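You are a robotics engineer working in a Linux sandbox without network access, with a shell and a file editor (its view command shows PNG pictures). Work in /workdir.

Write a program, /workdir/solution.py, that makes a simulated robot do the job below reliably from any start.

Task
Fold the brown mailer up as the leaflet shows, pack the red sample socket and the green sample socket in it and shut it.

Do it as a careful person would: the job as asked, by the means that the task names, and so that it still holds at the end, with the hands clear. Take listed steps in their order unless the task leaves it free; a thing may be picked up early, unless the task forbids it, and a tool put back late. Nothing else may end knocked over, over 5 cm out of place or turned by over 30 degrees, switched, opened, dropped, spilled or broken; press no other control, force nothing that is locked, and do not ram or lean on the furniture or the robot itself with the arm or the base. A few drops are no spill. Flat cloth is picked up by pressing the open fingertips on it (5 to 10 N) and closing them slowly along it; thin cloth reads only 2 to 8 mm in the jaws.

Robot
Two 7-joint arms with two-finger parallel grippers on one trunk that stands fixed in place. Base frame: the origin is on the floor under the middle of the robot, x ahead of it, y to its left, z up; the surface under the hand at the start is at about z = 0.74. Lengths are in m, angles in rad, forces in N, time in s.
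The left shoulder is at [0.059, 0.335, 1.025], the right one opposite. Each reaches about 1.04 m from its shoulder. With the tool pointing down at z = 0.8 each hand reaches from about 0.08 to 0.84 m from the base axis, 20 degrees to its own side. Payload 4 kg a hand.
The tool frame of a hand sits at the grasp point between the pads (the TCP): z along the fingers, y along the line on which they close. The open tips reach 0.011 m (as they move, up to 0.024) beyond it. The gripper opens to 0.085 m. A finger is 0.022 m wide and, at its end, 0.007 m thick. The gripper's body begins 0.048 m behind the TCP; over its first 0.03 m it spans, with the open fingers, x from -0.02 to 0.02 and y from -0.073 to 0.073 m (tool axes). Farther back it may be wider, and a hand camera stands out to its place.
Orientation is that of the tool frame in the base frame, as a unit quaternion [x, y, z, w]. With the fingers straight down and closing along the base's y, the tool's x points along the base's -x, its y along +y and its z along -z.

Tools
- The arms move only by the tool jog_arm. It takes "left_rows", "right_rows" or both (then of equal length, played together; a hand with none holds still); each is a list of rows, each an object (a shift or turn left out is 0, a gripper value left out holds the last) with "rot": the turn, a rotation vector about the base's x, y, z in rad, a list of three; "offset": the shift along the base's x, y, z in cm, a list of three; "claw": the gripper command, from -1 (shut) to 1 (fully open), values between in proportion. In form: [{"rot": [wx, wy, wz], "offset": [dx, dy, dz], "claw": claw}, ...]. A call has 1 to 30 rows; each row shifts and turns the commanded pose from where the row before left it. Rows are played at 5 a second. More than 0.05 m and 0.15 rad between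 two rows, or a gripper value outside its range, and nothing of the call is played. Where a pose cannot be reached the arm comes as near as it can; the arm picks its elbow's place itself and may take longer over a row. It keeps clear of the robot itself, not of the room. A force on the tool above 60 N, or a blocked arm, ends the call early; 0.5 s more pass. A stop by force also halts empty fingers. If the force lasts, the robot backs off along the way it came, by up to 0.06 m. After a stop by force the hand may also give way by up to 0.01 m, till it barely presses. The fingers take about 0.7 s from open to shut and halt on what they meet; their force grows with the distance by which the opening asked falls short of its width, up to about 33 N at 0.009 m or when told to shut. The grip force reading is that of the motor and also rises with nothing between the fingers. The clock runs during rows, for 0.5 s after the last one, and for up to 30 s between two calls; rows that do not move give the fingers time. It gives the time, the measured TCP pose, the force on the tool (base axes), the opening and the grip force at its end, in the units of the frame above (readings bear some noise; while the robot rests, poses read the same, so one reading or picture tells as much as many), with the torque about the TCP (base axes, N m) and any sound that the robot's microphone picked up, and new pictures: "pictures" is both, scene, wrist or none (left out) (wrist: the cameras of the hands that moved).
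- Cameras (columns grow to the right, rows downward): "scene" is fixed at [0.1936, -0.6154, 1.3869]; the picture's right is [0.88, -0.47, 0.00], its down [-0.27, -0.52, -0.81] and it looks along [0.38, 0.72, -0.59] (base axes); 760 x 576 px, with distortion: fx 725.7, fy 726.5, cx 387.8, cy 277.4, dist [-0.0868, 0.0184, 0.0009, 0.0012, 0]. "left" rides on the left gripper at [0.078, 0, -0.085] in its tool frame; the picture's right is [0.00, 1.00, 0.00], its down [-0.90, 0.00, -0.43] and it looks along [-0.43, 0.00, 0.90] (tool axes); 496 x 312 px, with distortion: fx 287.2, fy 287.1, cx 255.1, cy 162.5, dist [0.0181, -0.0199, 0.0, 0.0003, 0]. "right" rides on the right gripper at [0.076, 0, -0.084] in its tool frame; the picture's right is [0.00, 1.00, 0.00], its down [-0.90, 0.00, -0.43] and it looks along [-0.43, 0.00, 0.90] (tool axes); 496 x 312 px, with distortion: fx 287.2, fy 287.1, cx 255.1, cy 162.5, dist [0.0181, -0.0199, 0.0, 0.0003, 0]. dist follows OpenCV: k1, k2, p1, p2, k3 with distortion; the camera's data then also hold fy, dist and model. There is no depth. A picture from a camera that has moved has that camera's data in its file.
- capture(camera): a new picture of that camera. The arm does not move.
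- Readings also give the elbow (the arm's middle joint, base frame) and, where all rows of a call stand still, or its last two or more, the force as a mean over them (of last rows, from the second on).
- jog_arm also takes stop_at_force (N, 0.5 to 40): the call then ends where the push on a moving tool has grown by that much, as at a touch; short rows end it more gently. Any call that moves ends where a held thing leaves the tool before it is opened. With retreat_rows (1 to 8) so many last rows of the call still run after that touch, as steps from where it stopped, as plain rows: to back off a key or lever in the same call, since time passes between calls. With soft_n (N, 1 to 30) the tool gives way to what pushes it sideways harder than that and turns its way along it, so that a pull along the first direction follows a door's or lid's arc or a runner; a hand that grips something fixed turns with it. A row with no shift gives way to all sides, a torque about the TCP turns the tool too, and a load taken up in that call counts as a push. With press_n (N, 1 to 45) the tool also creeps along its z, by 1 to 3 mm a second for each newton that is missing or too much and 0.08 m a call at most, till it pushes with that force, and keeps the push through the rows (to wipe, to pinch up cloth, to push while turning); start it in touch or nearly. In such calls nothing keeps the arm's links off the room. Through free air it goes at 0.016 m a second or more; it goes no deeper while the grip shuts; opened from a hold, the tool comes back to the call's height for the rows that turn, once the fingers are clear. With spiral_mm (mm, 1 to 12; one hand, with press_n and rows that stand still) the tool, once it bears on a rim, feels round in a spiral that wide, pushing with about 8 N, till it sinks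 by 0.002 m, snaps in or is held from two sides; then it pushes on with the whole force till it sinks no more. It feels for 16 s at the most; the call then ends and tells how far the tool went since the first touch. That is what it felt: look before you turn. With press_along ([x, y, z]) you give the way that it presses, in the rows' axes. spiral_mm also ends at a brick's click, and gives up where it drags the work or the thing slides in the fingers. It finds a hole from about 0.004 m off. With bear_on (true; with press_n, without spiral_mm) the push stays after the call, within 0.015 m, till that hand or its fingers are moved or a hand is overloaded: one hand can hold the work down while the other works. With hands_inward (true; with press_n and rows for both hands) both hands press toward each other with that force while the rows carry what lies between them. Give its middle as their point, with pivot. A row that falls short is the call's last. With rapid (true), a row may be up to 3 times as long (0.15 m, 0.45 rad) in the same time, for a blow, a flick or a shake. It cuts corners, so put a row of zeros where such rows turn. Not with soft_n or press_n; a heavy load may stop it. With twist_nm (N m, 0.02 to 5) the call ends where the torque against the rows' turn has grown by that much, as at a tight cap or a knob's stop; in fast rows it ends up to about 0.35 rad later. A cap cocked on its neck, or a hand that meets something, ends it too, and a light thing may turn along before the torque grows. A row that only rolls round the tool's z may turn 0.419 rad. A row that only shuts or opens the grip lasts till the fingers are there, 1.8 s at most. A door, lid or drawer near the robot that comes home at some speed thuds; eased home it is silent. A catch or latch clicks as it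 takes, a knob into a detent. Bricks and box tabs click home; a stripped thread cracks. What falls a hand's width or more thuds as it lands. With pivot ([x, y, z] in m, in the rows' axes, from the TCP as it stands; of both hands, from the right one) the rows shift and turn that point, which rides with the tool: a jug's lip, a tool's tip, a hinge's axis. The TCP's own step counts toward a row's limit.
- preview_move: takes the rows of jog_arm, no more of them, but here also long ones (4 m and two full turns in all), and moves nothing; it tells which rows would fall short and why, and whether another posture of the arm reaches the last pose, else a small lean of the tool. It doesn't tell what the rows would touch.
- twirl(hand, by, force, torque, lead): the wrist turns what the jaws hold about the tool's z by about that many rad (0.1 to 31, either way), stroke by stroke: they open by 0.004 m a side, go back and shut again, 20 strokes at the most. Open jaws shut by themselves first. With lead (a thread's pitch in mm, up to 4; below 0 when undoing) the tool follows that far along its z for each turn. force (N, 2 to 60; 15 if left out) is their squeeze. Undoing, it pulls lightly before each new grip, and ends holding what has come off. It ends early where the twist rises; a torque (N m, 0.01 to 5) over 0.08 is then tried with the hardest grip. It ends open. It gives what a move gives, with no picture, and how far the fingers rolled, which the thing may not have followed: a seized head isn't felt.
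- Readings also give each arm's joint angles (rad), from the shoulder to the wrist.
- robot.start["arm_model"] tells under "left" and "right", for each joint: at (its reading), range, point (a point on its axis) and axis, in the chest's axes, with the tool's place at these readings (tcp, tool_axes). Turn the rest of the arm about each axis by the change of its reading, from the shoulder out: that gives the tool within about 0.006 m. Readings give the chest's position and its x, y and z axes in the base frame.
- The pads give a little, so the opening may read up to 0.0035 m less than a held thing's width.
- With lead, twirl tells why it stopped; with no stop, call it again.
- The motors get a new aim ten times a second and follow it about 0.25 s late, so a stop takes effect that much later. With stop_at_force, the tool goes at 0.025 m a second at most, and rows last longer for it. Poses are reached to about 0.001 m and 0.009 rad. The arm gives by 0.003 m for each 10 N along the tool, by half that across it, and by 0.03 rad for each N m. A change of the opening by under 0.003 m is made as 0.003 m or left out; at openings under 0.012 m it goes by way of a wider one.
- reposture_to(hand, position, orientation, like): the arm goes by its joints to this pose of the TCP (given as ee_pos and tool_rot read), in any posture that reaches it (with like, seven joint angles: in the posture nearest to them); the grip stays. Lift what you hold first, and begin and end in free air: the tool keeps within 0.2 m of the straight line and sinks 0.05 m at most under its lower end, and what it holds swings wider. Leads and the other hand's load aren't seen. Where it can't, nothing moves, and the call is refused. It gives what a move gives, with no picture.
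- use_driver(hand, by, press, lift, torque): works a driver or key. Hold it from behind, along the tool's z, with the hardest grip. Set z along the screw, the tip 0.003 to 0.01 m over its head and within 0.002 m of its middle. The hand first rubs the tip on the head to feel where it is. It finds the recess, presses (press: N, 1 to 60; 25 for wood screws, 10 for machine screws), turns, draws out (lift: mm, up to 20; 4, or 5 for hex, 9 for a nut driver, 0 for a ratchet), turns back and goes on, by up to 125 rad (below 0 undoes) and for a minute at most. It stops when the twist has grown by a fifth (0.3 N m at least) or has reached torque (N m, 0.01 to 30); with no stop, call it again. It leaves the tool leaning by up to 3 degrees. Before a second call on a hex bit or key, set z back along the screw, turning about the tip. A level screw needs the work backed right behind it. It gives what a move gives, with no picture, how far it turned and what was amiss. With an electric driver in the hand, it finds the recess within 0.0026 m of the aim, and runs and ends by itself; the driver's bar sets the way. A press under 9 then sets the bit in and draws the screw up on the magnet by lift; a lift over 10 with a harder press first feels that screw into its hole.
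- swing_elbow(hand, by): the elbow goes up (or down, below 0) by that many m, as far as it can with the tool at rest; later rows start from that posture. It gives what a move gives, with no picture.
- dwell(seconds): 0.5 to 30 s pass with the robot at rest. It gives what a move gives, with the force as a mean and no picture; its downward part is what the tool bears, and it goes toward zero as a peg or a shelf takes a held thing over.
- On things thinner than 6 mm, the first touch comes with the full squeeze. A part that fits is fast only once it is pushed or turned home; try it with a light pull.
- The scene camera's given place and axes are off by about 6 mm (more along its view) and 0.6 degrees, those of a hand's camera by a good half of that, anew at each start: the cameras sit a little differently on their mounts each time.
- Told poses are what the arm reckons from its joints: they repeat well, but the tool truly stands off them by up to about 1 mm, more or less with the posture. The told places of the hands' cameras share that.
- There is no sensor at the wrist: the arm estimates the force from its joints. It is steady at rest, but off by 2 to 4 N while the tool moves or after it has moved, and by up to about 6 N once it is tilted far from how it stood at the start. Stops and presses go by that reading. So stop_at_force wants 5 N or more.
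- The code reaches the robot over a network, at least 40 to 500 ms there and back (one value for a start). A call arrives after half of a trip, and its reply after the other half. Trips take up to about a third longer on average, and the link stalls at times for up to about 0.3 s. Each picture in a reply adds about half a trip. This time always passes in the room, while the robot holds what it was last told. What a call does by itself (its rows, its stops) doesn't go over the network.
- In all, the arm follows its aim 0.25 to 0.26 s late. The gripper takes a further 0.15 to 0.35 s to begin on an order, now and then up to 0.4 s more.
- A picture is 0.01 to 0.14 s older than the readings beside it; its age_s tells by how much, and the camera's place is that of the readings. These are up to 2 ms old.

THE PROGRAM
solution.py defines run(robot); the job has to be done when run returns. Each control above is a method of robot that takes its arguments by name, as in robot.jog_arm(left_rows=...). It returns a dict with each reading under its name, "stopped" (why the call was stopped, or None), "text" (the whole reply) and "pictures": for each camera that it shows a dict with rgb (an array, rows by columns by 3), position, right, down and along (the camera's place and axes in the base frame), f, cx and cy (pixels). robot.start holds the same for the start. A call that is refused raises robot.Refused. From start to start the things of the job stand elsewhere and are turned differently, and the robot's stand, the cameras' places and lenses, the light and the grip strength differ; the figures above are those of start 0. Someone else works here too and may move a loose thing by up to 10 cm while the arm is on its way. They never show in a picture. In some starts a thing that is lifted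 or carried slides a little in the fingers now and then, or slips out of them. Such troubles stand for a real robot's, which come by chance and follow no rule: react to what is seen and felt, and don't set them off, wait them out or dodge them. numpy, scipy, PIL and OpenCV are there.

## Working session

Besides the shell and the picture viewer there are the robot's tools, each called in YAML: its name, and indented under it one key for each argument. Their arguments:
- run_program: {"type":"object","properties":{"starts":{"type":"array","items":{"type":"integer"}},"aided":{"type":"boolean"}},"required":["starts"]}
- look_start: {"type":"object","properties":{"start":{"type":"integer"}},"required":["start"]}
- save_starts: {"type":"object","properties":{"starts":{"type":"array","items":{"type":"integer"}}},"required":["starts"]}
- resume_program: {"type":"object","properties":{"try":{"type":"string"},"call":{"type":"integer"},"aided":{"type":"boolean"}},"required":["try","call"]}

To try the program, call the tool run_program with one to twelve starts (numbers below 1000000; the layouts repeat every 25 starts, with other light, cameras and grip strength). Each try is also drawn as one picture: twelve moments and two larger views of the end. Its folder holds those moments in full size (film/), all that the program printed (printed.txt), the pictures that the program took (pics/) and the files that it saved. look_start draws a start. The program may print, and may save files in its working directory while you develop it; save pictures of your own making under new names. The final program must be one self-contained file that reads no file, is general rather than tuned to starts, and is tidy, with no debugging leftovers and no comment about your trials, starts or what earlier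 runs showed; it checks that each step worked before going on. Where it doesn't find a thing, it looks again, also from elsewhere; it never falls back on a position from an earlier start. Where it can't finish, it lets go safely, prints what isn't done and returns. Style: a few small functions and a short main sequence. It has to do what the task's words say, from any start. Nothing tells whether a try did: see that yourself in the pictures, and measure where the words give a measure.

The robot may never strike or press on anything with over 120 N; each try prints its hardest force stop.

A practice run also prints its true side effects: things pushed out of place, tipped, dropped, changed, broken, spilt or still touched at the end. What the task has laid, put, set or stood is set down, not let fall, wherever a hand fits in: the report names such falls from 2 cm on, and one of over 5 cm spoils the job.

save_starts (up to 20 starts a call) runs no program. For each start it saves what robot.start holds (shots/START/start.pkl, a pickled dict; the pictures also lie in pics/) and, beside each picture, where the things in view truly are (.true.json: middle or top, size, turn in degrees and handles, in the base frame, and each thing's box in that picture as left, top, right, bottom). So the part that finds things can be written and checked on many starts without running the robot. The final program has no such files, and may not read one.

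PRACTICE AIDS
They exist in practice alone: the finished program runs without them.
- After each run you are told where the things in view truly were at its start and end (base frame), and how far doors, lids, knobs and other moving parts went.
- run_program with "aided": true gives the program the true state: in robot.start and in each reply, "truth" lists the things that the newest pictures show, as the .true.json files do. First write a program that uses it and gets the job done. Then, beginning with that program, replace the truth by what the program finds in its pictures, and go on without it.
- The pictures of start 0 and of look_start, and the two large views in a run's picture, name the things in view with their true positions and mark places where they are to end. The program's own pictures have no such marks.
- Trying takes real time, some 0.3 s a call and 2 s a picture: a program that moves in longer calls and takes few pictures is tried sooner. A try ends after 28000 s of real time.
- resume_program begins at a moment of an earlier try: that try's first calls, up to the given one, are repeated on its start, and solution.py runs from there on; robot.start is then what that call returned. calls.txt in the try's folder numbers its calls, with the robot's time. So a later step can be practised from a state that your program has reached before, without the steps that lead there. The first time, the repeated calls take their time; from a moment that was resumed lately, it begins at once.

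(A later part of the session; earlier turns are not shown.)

View /workdir/v/a.png

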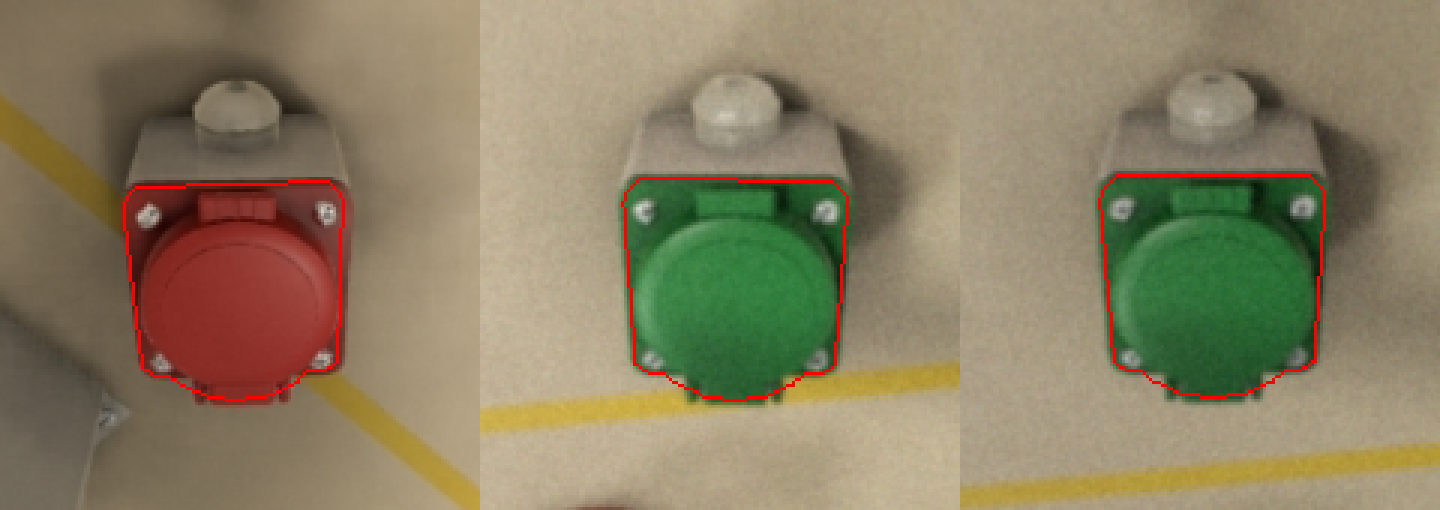

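```bash
cd /workdir; ls dev runs | head -150; wc -l dev/*.py
```

```text
dev:
cam.py
core.py
core_v2.py
dbg.py
e.py
e1.py
e2.py
e3.py
e4.py
eyes.py
kin.py
lay.py
lg.sh
lib0.py
loc.py
mk.sh
mkformed.py
off.py
sheet.py
sim.py
steps.py
steps_v1.py
steps_v2.py
sum.sh
x.py

runs:
003_start0
004_start0
005_start0
006_start0
007_start0
008_start0
009_start0
010_start0
011_start0
012_start0
013_start0
014_start0
015_start0
016_start0
017_start0
018_start0
019_start0
020_start0
021_start0
022_start0
023_start0
024_start0
025_start0
026_start0
027_start0
028_start0
029_start0
030_start0
031_start0
032_start0
033_start11
033_start13
033_start18
033_start23
033_start3
033_start8
034_start11
034_start13
034_start18
034_start8
035_start18
035_start8
036_start18
037_start14
037_start18
037_start23
037_start8
    13 dev/cam.py
   206 dev/core.py
   156 dev/core_v2.py
    44 dev/dbg.py
     1 dev/e.py
    20 dev/e1.py
    24 dev/e2.py
    29 dev/e3.py
    18 dev/e4.py
   261 dev/eyes.py
    23 dev/kin.py
     7 dev/lay.py
    77 dev/lib0.py
    19 dev/loc.py
     9 dev/mkformed.py
    38 dev/off.py
    15 dev/sheet.py
   203 dev/sim.py
   313 dev/steps.py
   151 dev/steps_v1.py
   239 dev/steps_v2.py
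    79 dev/x.py
  1945 total
```

```bash
cd /workdir; cat dev/core.py
```

```text
import cv2
import numpy as np
from scipy.ndimage import binary_fill_holes
from scipy.spatial.transform import Rotation

LEFT, RIGHT = 1, -1
NAME = {LEFT: "left", RIGHT: "right"}
FIELDS = ("x", "y", "z", "turn", "lean_x", "lean_y", "gap")
OPEN = 85.0
X, Y, Z = np.eye(3)
SHOULDER = np.array([59.0, 335.0, 1025.0])


class Failed(Exception):
    """A step did not work."""


def sin(degrees):
    return np.sin(np.radians(degrees))


def cos(degrees):
    return np.cos(np.radians(degrees))


def spin(degrees):
    return Rotation.from_euler("z", degrees, degrees=True)


def attitude(turn, lean_x, lean_y):
    """Fingers down, the camera's side turned from x, the wrist leaning toward x and y."""
    lean = Rotation.from_rotvec([-lean_y, lean_x, 0], degrees=True)
    return lean * spin(turn) * Rotation.from_quat([1, 0, 0, 0])


def finger_length(gap):
    """How far the fingertips stand beyond the TCP at this opening."""
    return np.sqrt(57.5 ** 2 - (gap / 2 - 5.5) ** 2) - 33


def at(x=None, y=None, z=None, turn=None, lean_x=None, lean_y=None, gap=None, step=45):
    """A waypoint of the fingertips; what is left out stays. step is mm a row."""
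    return np.array([x, y, z, turn, lean_x, lean_y, gap, step], float)


def against(point, normal, turn, lean_x, lean_y, gap=0, step=12):
    """The waypoint at which the fingertips' corner touches a face at this point."""
    axes = attitude(turn, lean_x, lean_y).as_matrix()[:, :2]
    facing = np.asarray(normal, float) @ axes
    tip = point + axes @ (np.clip(3 * facing, -1, 1) * [11, gap / 2 + 6.6])
    return at(*tip, turn, lean_x, lean_y, gap, step)


class Hands:
    """Moves both hands in the mailer's frame, with y counted toward each hand's own side."""

    def __init__(self, robot):
        self.robot = robot
        self.state = dict(robot.start)
        self.origin = np.array([400.0, 0.0, 740.0])
        self.yaw = 0.0
        self.heard = ""
        self.gap = {side: self.opening(side) for side in NAME}
        self.aim = {side: self.measured(side) for side in NAME}
        self.heading = {side: -side * 180.0 for side in NAME}

    def measured(self, side):
        return (np.array(self.state[NAME[side] + "_ee_pos"]) * 1000,
                Rotation.from_quat(self.state[NAME[side] + "_tool_rot"]))

    def opening(self, side):
        return self.state[NAME[side] + "_opening"] * 1000

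    def force(self, side):
        return spin(-self.yaw).apply(self.state[NAME[side] + "_ft_force"]) * [1, side, 1]

    def to_base(self, side, pose):
        x, y, z, turn, lean_x, lean_y, gap = pose
        tool = spin(self.yaw) * attitude(side * turn, lean_x, side * lean_y)
        tip = self.origin + spin(self.yaw).apply([x, side * y, z])
        return tip - tool.apply([0, 0, finger_length(gap)]), tool

    def from_base(self, side, tcp, tool, gap):
        x, y, z = spin(-self.yaw).apply(tcp + tool.apply([0, 0, finger_length(gap)]) - self.origin)
        tool = spin(-self.yaw) * tool
        up = tool.apply([0, 0, -1])
        lean_x, lean_y = np.degrees(up[:2] / np.sinc(np.arccos(np.clip(up[2], -1, 1)) / np.pi))
        turn = (attitude(0, lean_x, lean_y).inv() * tool).as_rotvec(degrees=True)[2]
        last = self.heading[side] - self.yaw
        turn = last + (-turn - last + 180) % 360 - 180
        return np.array([x, side * y, z, side * turn, lean_x, side * lean_y, gap])

    def tip(self, side):
        return self.from_base(side, *self.measured(side), self.opening(side))

    def within_reach(self, side, pose):
        """Leans the hand as far as it takes to keep the wrist at a distance that the arm can span."""
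        pose = pose.copy()
        for _ in range(40):
            tcp, tool = self.to_base(side, pose)
            arm = tcp - tool.apply([0, 0, 310]) - SHOULDER * [1, side, 1]
            span = np.linalg.norm(arm)
            if 265 < span < 715:
                break
            outward = spin(-self.yaw).apply(arm)[:2] * [1, side] / np.linalg.norm(arm[:2])
            pose[4:6] += outward * np.sign(500 - span)
        return pose

    def rows(self, side, path):
        pose = self.from_base(side, *self.aim[side], self.gap[side])
        tcp, tool = self.aim[side]
        rows = []
        for waypoint in path:
            goal = self.within_reach(side, np.where(np.isnan(waypoint[:7]), pose, waypoint[:7]))
            change = goal - pose
            swing = np.linalg.norm(change[4:6]) + abs(change[3])
            count = int(np.ceil(max(np.linalg.norm(change[:3]) / waypoint[7], swing / 8.3, abs(change[6]) / 20, 1)))
            for i in range(1, count + 1):
                next_tcp, next_tool = self.to_base(side, pose + change * i / count)
                rows.append({"offset": list((next_tcp - tcp) / 10),
                             "rot": list((next_tool * tool.inv()).as_rotvec()),
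                             "claw": float(np.clip((pose[6] + change[6] * i / count) / OPEN * 2 - 1, -1, 1))})
                tcp, tool = next_tcp, next_tool
            pose = goal
        self.aim[side], self.gap[side] = (tcp, tool), pose[6]
        self.heading[side] = side * pose[3] + self.yaw
        return rows

    def note(self, reply):
        self.state.update(reply)
        self.heard += reply["text"]

    def move(self, paths, **options):
        """Plays each hand's waypoints together; tells whether a touch that was asked for ended the move."""
        rows = {side: self.rows(side, path) for side, path in paths.items()}
        count = max(map(len, rows.values()))
        for first in range(0, count, 30):
            batch = {NAME[side] + "_rows": (own + [{}] * count)[first:min(first + 30, count)]
                     for side, own in rows.items()}
            self.note(self.robot.jog_arm(**batch, **options))
            stopped = self.state["stopped"]
            if stopped or "out of reach" in self.state["text"]:
                self.settle(*NAME)
                if stopped and "left the tool" in stopped:
                    return self.move({side: self.remainder(side, path) for side, path in paths.items()}, **options)
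                if stopped and options:
                    return True
                raise Failed(stopped or "a hand cannot reach its place")
        return False

    def remainder(self, side, path):
        """The waypoints that still lie ahead of a hand that was stopped on its way."""
        places = [self.tip(side)[:3]]
        for waypoint in path:
            places.append(np.where(np.isnan(waypoint[:3]), places[-1], waypoint[:3]))
        return path[np.argmin(np.linalg.norm(places[1:] - places[0], axis=1)):]

    def back_off(self):
        """Loosens both grips and draws the hands back along their fingers."""
        self.settle(*NAME)
        for side in NAME:
            self.grip(side, min(self.opening(side) + 16, OPEN))
        for side in NAME:
            tip = self.tip(side)
            back = attitude(*tip[3:6]).apply([0, 0, -1])
            self.move({side: [at(*tip[:3] + 110 * back, step=20)]})

    def grip(self, side, gap):
        """Opens or shuts the fingers where they are and tells their opening once they have stopped."""
        self.gap[side] = gap
        for _ in range(3):
            before = self.opening(side)
            self.note(self.robot.jog_arm(**{NAME[side] + "_rows": [{"claw": gap / OPEN * 2 - 1}]}))
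            if self.state["stopped"]:
                self.settle(*NAME)
            if self.opening(side) > gap - 4 and (before < gap or self.opening(side) < before - 2):
                break
        return self.opening(side)

    def bear_down(self, side, force):
        """Deepens a hand's press until it bears on the work with this force."""
        for _ in range(3):
            missing = force - self.force(side)[2]
            if missing < 4:
                return
            depth = self.from_base(side, *self.aim[side], self.gap[side])[2]
            self.move({side: [at(z=depth - min(missing / 1.7, 10), step=6)]})
        if self.force(side)[2] < force / 2:
            raise Failed("the hand found nothing to press on")

    def ready(self):
        """Brings both arms to the same posture above the table, elbows out and cameras toward the robot."""
        posture = np.radians([-12, 26, -48, 84, 20, 80, 142])
        for side in sorted(NAME, key=lambda side: -side * self.aim[side][0][1]):
            if np.abs(self.state[NAME[side] + "_joint angles"] - posture).max() > 0.8:
                self.note(self.robot.reposture_to(hand=NAME[side], position=[0.45, side * 0.2, 1.05],
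                                                  orientation=[0, 1, 0, 0], like=list(posture)))
        self.settle(*NAME)

    def settle(self, *sides):
        """Takes the measured pose of hands that are free as their aim."""
        for side in sides:
            self.aim[side] = self.measured(side)

    def wait(self, seconds):
        self.note(self.robot.dwell(seconds=seconds))
```

```bash
cd /workdir; cat dev/steps.py
```

```text
# ---------------------------------------------------------------- folding


HALF_X, HALF_Y = 54.0, 93.3


class Crease:
    """A panel that points along `flat` from a point on its crease and folds toward `toward`."""

    def __init__(self, point, flat, toward):
        self.point, self.flat, self.toward = np.array(point, float), flat, toward

    def along(self, angle):
        return self.flat * cos(angle) + self.toward * sin(angle)

    def face(self, angle, reach, turn, lean_x, lean_y, step=14):
        """The fingertips against the panel's outside."""
        normal = self.along(angle - 90)
        return against(self.point + reach * self.along(angle) + 1.5 * normal, normal, turn, lean_x, lean_y, 0, step)

    def edge(self, angle, reach, squeeze, turn, under=2.0, lean_y=0, step=14):
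        """The fingers' side against the panel's cut edge, their tips by `under` below it."""
        corner = self.point + reach * self.along(angle) - squeeze * self.along(angle / 2) - under * Z
        return against(corner, self.flat, turn, 0, lean_y, step=step)


def between(angle, table):
    """Reads the rows {angle: values} of a table at any angle."""
    return [np.interp(angle, list(table), column) for column in zip(*table.values())]


def hold(hands, side, x, y, turn, lean_x, lean_y, gap=0, force=30):
    """Sets the fingertips on the flat card and presses on it."""
    x, y, z = against(np.array([x, y, 3.0]), Z, turn, lean_x, lean_y, gap)[:3]
    hands.move({side: [at(turn=turn, lean_x=lean_x, lean_y=lean_y, gap=gap), at(x, y, z + 120), at(z=z + 8),
                       at(z=z - 0.45 * force, step=8)]})
    hands.bear_down(side, force)


LIFT_OFF = [at(z=18, step=10), at(z=120)]


def above(waypoint):
    return [at(None, None, None, *waypoint[3:7]), at(*waypoint[:2], 150), at(z=waypoint[2] + 10)]


def pry_up(hands, side, crease, reach, angle, turn, squeeze):
    """Drags a flat panel up by its cut edge and lets it spring back to a slant."""
    hands.move({side: [at(z=-6, step=6), at(*crease.edge(0, reach, squeeze, turn)[:2], -6, step=5)]})
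    hands.move({side: [crease.edge(a, reach, squeeze, turn, step=step)
                       for a, step in ((3, 2), (8, 4), (angle / 2, 7), (angle, 9))]})
    hands.move({side: [crease.edge(angle * 0.6, reach, -3, turn), crease.edge(angle * 0.25, reach, -10, turn),
                       crease.edge(0, reach, -10, turn, under=0)]})


def nudge(hands, side, by):
    """Drags the flat mailer straight away from the robot."""
    hold(hands, side, 0, 0, 0, 0, 0, OPEN, 15)
    hands.origin[0] += by + 3
    hands.move({side: [at(0, 0, step=8)]})
    hands.move({side: LIFT_OFF})


def fold_front_wall(hands, side, harder):
    wall = Crease((-HALF_X, 25, 1.5), -X, Z)
    drag = {12: (2, 13, 0), 16: (7, 15, 0), 30: (6, 20, 5), 50: (3, 20, 10), 85: (1, 14, 10)}

    def edge(angle):
        squeeze, under, lean_y = between(angle, drag)
        return wall.edge(angle, 69, squeeze, -180, under, lean_y, step=8)

    hold(hands, -side, 20, 25, 0, 22, 22, force=37)
    hands.move({side: above(wall.edge(0, 74, 0, -180))})
    pry_up(hands, side, wall, 69, 42, -180, 13 + harder)
    hands.move({side: [edge(a) for a in (12, 16, 23, 30, 40, 50, 65, 85)]})
    hands.move({side: [wall.face(a, 57, -180, 0, 10) for a in (100, 115, 128, 141)]})
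    hands.wait(5)
    hands.move({side: [wall.face(a, 57, -180, 0, 10) for a in (115, 90)] + [at(-90, z=65), at(z=120)]})
    hands.move({-side: LIFT_OFF})


def raise_back_wall(hands, side, harder):
    """Drags the back wall and the lid up by the root of a wing."""
    wall = Crease((HALF_X, 106, 1.5), X, Z)
    drag = {0: (6, 3, 0), 8: (6, 8, 0), 25: (4, 9, 15), 45: (2, 11, 28), 65: (0, 16, 30), 95: (0, 20, 30)}

    def edge(angle, slack=0):
        squeeze, under, lean_y = between(angle, drag)
        return wall.edge(angle, 160, squeeze - slack, -160, under, lean_y)

    hands.move({side: above(wall.edge(0, 169, 0, -160))})
    hold(hands, -side, -10, -10, -180, -10, 0, OPEN, 35)
    pry_up(hands, side, wall, 160, 30, -160, 10 + harder)
    hands.move({side: [edge(a) for a in (0, 3, 8, 16, 25, 35, 45, 55, 70, 83, 95)]})
    hands.wait(2)
    hands.move({side: [edge(70), edge(55), edge(40, 10), at(y=180, z=230)]})
    hands.move({-side: LIFT_OFF})


def crease_back_wall(hands, side):
    """Folds the slanting back wall far over the floor, so that it springs back to upright."""
    wall = Crease((HALF_X, 10, 1.5), X, Z)
    hands.move({side: [at(250, 130, 230, -160, 0, 10, 0), at(y=10)]})
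    hold(hands, -side, 0, 200, -170, 0, 14)
    hands.move({side: [wall.edge(a, 236, 0, -160, 20, 10) for a in (42, 55, 70, 90)]
                + [wall.face(a, 218, -160, 0, 10, step=25) for a in np.linspace(105, 149, 4)]})
    hands.wait(5)
    hands.move({side: [wall.face(a, 218, -160, 0, 10, step=25) for a in (130, 110, 92, 72)] + [at(130, 200, 240)]})
    hands.move({-side: LIFT_OFF})


def hold_floor(hands, side):
    """Presses on the floor between the raised walls, which the hand's sides keep from falling inward."""
    hold(hands, side, -3, 46, 90, 0, 11)


def fold_ears(hands, side):
    back, front = Crease((58, 90, 0), Y, -X), Crease((-55, 90, 0), Y, X)
    rear = {0: (45, -8, 42), 55: (44, -10, 42), 100: (16, -10, 38), 145: (14, -16, 35)}
    fore = {0: (38, 5, 10), 55: (38, 5, 30), 100: (14, 6, 38), 145: (11, 10, 38)}

    def push(ear, angle, table):
        height, lean_x, lean_y = between(angle, table)
        return ear.face(angle, 41, -180, lean_x, lean_y) + np.r_[0, 0, height, np.zeros(5)]

    hands.move({side: [at(-5, 210, 200, -180, 0, 20, 0), at(84, 185, 150, -180, 3, 42)]})
    hold_floor(hands, -side)
    hands.move({side: [at(z=85), at(84, 134, 46), at(48, 134, 45, lean_x=-8, step=10)]})
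    hands.move({side: [push(back, a, rear) for a in np.linspace(45, 146, 8)]})
    hands.wait(5)
    hands.move({side: [push(back, a, rear) for a in (120, 95, 70)] + [at(y=165, z=40)]})
    hands.move({side: [at(-85, 165, 40, lean_x=5, lean_y=10), at(-85, 124, 38)]})
    hands.move({side: [push(front, a, fore) for a in np.linspace(0, 146, 10)]})
    hands.wait(5)
    hands.move({side: [push(front, a, fore) for a in (120, 95, 70)] + [at(y=150, z=40), at(-5, 210, 150)]})
    hands.move({-side: LIFT_OFF})


def finger(which, y, z, lean_y, gap, step=12, x=-10):
    """The waypoint that puts the gripping edge of the outer (1) or inner (-1) fingertip at y, z across a side wall."""
    return at(x, y - which * gap / 2 * cos(lean_y), z + which * gap / 2 * sin(lean_y), -180, 0, lean_y, gap, step)


def raise_side_wall(hands, side, harder):
    """Drags the side flap up by its cut edge, first its end alone, and lets it spring back to a slant."""
    def edge(hinge, angle, squeeze, under, lean_y=6, step=14):
        reach = 236.5 - hinge - squeeze
        y, z = hinge + reach * cos(angle) - under * sin(lean_y), 1.5 + reach * sin(angle) - under * cos(lean_y)
        return finger(1, y, z, lean_y, OPEN, step, -3)

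    hands.move({side: above(edge(168, 0, -9, 0))})
    hold_floor(hands, -side)
    hands.move({side: [edge(168, 0, -9, 6.5, step=6), edge(168, 0, 5 + harder, 6.5, step=5)]})
    hands.move({side: [edge(168, a, 6 + harder, 2, step=step) for a, step in ((6, 2), (20, 4), (42, 6))]})
    hands.move({side: [edge(168, 25, -4, 2), edge(168, 10, -10, 2), edge(168, 0, -10, 0)]})
    hands.move({side: [edge(HALF_Y, 0, 4, 1, 6, 5)]})
    hands.move({side: [edge(HALF_Y, 10, 5, 14, 10, 5), edge(HALF_Y, 22, 4, 20, 22, 8), edge(HALF_Y, 35, 3, 22, 35)]
                + [edge(HALF_Y, a, 2, 22, 40) for a in (50, 65, 80)]})
    hands.wait(2)
    hands.move({side: [edge(HALF_Y, 65, 0, 22, 40), edge(HALF_Y, 50, 0, 22, 40), edge(HALF_Y, 35, -15, 10, 35), at(y=200, z=165)]})
    hands.move({-side: LIFT_OFF})


def roll_side_wall(hands, side, slant):
    """One finger rolls the inner wall over while the other keeps the outer wall upright."""
    y, z = HALF_Y + 143 * cos(slant + 3), 143 * sin(slant + 3)
    hands.move({side: [finger(-1, y + 25, 165, 25, 10, 40), finger(-1, y + 25, z - 20, 25, 10, 30), finger(-1, y - 10, z - 15, 30, 15, 20),
                       finger(-1, 150, 105, 40, 40, 20), finger(-1, 95, 112, 40, 64, 20)]})
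    hands.move({side: [finger(-1, 68, 106, 40, 64, 8), finger(-1, 49, 89, 40, 64, 8), finger(1, 97, 44, 30, 58, 8)]})
    hands.wait(2)


def square_walls(hands, side):
    """Pulls the front and back walls upright by the tops of their ears."""
    hands.move({side: LIFT_OFF + [at(0, 92, 100, 90, 0, 0, OPEN), at(z=76), at(z=63, step=5)]})
    hands.move({side: [at(z=62, gap=76), at(z=61, gap=68), at(z=60, gap=60), at()]})


def latch_side_wall(hands, side):
    """Pinches the inner wall down over the ears, then presses on the wall's top to drive its tabs into their slots."""
    hands.move({side: [finger(1, *row, 8) for row in ((97, 44, 30, 58), (97, 40, 28, 44), (97, 35, 19, 37), (97, 24, 7, 34), (97, 17, 0, 33))]})
    hands.move({side: [finger(1, *row, 8) for row in ((96, 18, 0, 26), (96, 20, 0, 19), (95, 21, 0, 13), (93, 20, 0, 3))] + [at(), at()]})
    hands.grip(side, max(28, hands.opening(side) + 12))
    hands.move({side: [at(z=45, step=10), at(z=100), at(-3, 89)]})
    hands.grip(side, 0)
    hands.move({side: [at(z=80), at(z=61, step=4)]})
    hands.wait(1.5)
    hands.move({side: [at(z=80, step=10), at(z=120)]})


def lock_first_side(hands, side, slant):
    hold_floor(hands, -side)
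    roll_side_wall(hands, side, slant)
    hands.move({side: [finger(1, 100, 48, 40, 64, 8)]})
    square_walls(hands, -side)
    latch_side_wall(hands, side)
    hands.move({-side: [at(z=68, step=5)]})
    hands.grip(-side, OPEN)
    hands.move({-side: [at(z=120)]})


def lock_second_side(hands, side, slant):
    hands.move({-side: [at(turn=-180, gap=30), at(-5, 90, 110), at(z=22)]})
    hands.grip(-side, 0)
    roll_side_wall(hands, side, slant)
    latch_side_wall(hands, side)
    hands.grip(-side, 30)
    hands.move({-side: [at(z=120)]})


# ---------------------------------------------------------------- shutting

LID = Crease((HALF_X, 0, 70.5), Z, -X)


def hold_front(hands, side):
    hands.move({side: [at(-64, 170, 150, 90, 0, 0, 0), at(z=95), at(y=10), at(-58, z=80, gap=28), at(-54, z=36, step=20)]})
    if not 1 < hands.grip(side, 0) < 6:
        raise Failed("the front wall is not in the fingers")
    hands.move({side: [at(z=33)]})


def let_front_go(hands, side):
    hands.move({side: [at(z=36)]})
    hands.grip(side, 28)
    hands.move({side: [at(-58, z=80), at(-64, z=100), at(y=170, gap=0)]})


def best_place(hands, sockets):
    """The nearest place for the half-folded mailer where both arms can lean beside it and no socket is in the way."""
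    start = np.array([hands.origin[0], hands.yaw])

    def blocked(x, yaw):
        offsets = np.abs(spin(-yaw).apply(np.array(sockets) - [x, *hands.origin[1:]]))[:, :2]
        return np.linalg.norm(np.maximum(offsets - [55, 240], 0), axis=1).min() < 52

    def cost(place):
        wrists = [(side, [place[0], *hands.origin[1:]] + spin(place[1]).apply([x, side * y, 285]))
                  for side in NAME for x, y in ((0, 370), (-63, 252))]
        cramped = sum(max(0, 300 - np.linalg.norm(wrist - SHOULDER * [1, side, 1])) for side, wrist in wrists)
        return cramped + 2 * max(0, abs(place[1] - hands.origin[1] / 15) - 8) + np.abs(place - start) @ [0.05, 0.2]

    places = [start + (x, yaw) for x in range(0, 141, 10) for yaw in range(-36, 37, 3)]
    places = [place for place in places if not any(blocked(*start + (place - start) * part) for part in (0.5, 0.75, 1))]
    x, yaw = min([start] + places, key=lambda place: cost(place) + 10 * np.any(place != start))
    return x, hands.origin[1], yaw


def slide_box(hands, side, x, y, yaw):
    """Takes the mailer by its front wall and slides it to another place."""
    hold_front(hands, side)
    hands.move({side: [at(z=36)]})
    hands.origin[:2], hands.yaw = (x, y), yaw
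    hands.move({side: [at(-54, 10, 36, 90, 0, 0, step=10)]})
    let_front_go(hands, side)


def fold_flap(hands, side):
    """Takes the tuck flap by its side and rolls it over, not too far: its spring is what keeps the lid shut."""
    flap = Crease((55.5, 0, 175.5), Z, -X)

    def grip(angle, y, gap, step=12):
        x, _, z = flap.point + 29 * flap.along(angle)
        return at(x, y, z, -90 - angle, 0, 90, gap, step)

    hold_front(hands, -side)
    hands.move({side: [grip(0, 160, 34, 40), grip(0, 52, 34, 25)]})
    hands.grip(side, 0)
    hands.move({side: [grip(a, 52, 0) for a in np.linspace(0, 96, 13)]})
    hands.move({side: [grip(a, 52, 0) for a in np.linspace(96, 48, 7)]})
    hands.grip(side, 30)
    hands.move({side: [at(y=170)]})
    let_front_go(hands, -side)


def fold_wing(hands, side):
    """Sweeps a wing round and pinches it against the lid, so that it springs back to a right angle."""
    def tip(x, y, gap, step=14):
        return at(x + gap / 2, y, 128, -90, 0, 68, gap, step)

    hold_front(hands, -side)
    hands.move({side: [at(50, 190, 180, -90, 0, 68, 70), tip(75, 170, 70, 40), tip(75, 122, 70, 30)]})
    hands.move({side: [tip(60, 120, 70), tip(40, 110, 70), tip(24, 92, 70), tip(20, 74, 70), tip(20, 60, 60), tip(26, 48, 40)]})
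    hands.move({side: [tip(40, 46, 18), tip(46, 46, 10)]})
    hands.wait(1)
    hands.move({side: [tip(30, 46, 40), tip(15, 60, 60), tip(10, 100, 70), at(y=170)]})
    let_front_go(hands, -side)


def lid_fork(angle, bend, reach, lean, gap=None):
    """One fingertip on the flap and one on the lid, with the lid and the flap bent so far."""
    flap = Crease(LID.point + 105 * LID.along(angle), Z, -X)
    front = flap.point + reach * flap.along(angle + bend) + 1.5 * flap.along(angle + bend - 90)
    across, normal = X * cos(lean) - Z * sin(lean), LID.along(angle - 90)
    gap = gap or (1.5 + (LID.point - front) @ normal) / (across @ normal)
    x, _, z = front + across * gap / 2
    return at(x, 10, z, -90, lean, 0, gap, 12)


def shut_lid(hands, side):
    """Bends the flap in with one finger while the other brings the lid down."""
    hands.move({side: [at(55, 170, 240, -90, 0, 0, 70)],
                -side: [at(-5, 190, 200, 90, 0, 28, 70), at(y=110, z=100), at(y=95, z=82), at(z=58, step=7)]})
    hands.move({side: [at(y=10)] + [lid_fork(*row) for row in ((0, 46, 50, 0, 70), (0, 68, 50, 0, 70), (0, 90, 50, 0, 64), (3, 116, 49, 0))]})
    hands.move({side: [lid_fork(*row) for row in ((20, 116, 48, 0), (35, 117, 47, -5), (48, 117, 46, -10), (54, 117, 44, -15), (61, 116, 40, -15))]})
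    hands.move({side: [lid_fork(68, 113, 32, -15)]})
    hands.move({side: [at(-40, z=86, lean_x=-3, gap=OPEN, step=6)]})
    hands.move({side: [at(-46, z=74, step=5), at(-48, z=62, step=4)]})
    hands.wait(5)
    hands.move({side: [at(z=80, step=6), at(z=140)]})
    hands.move({-side: [at(z=85, step=10), at(y=170, z=150)]})
```

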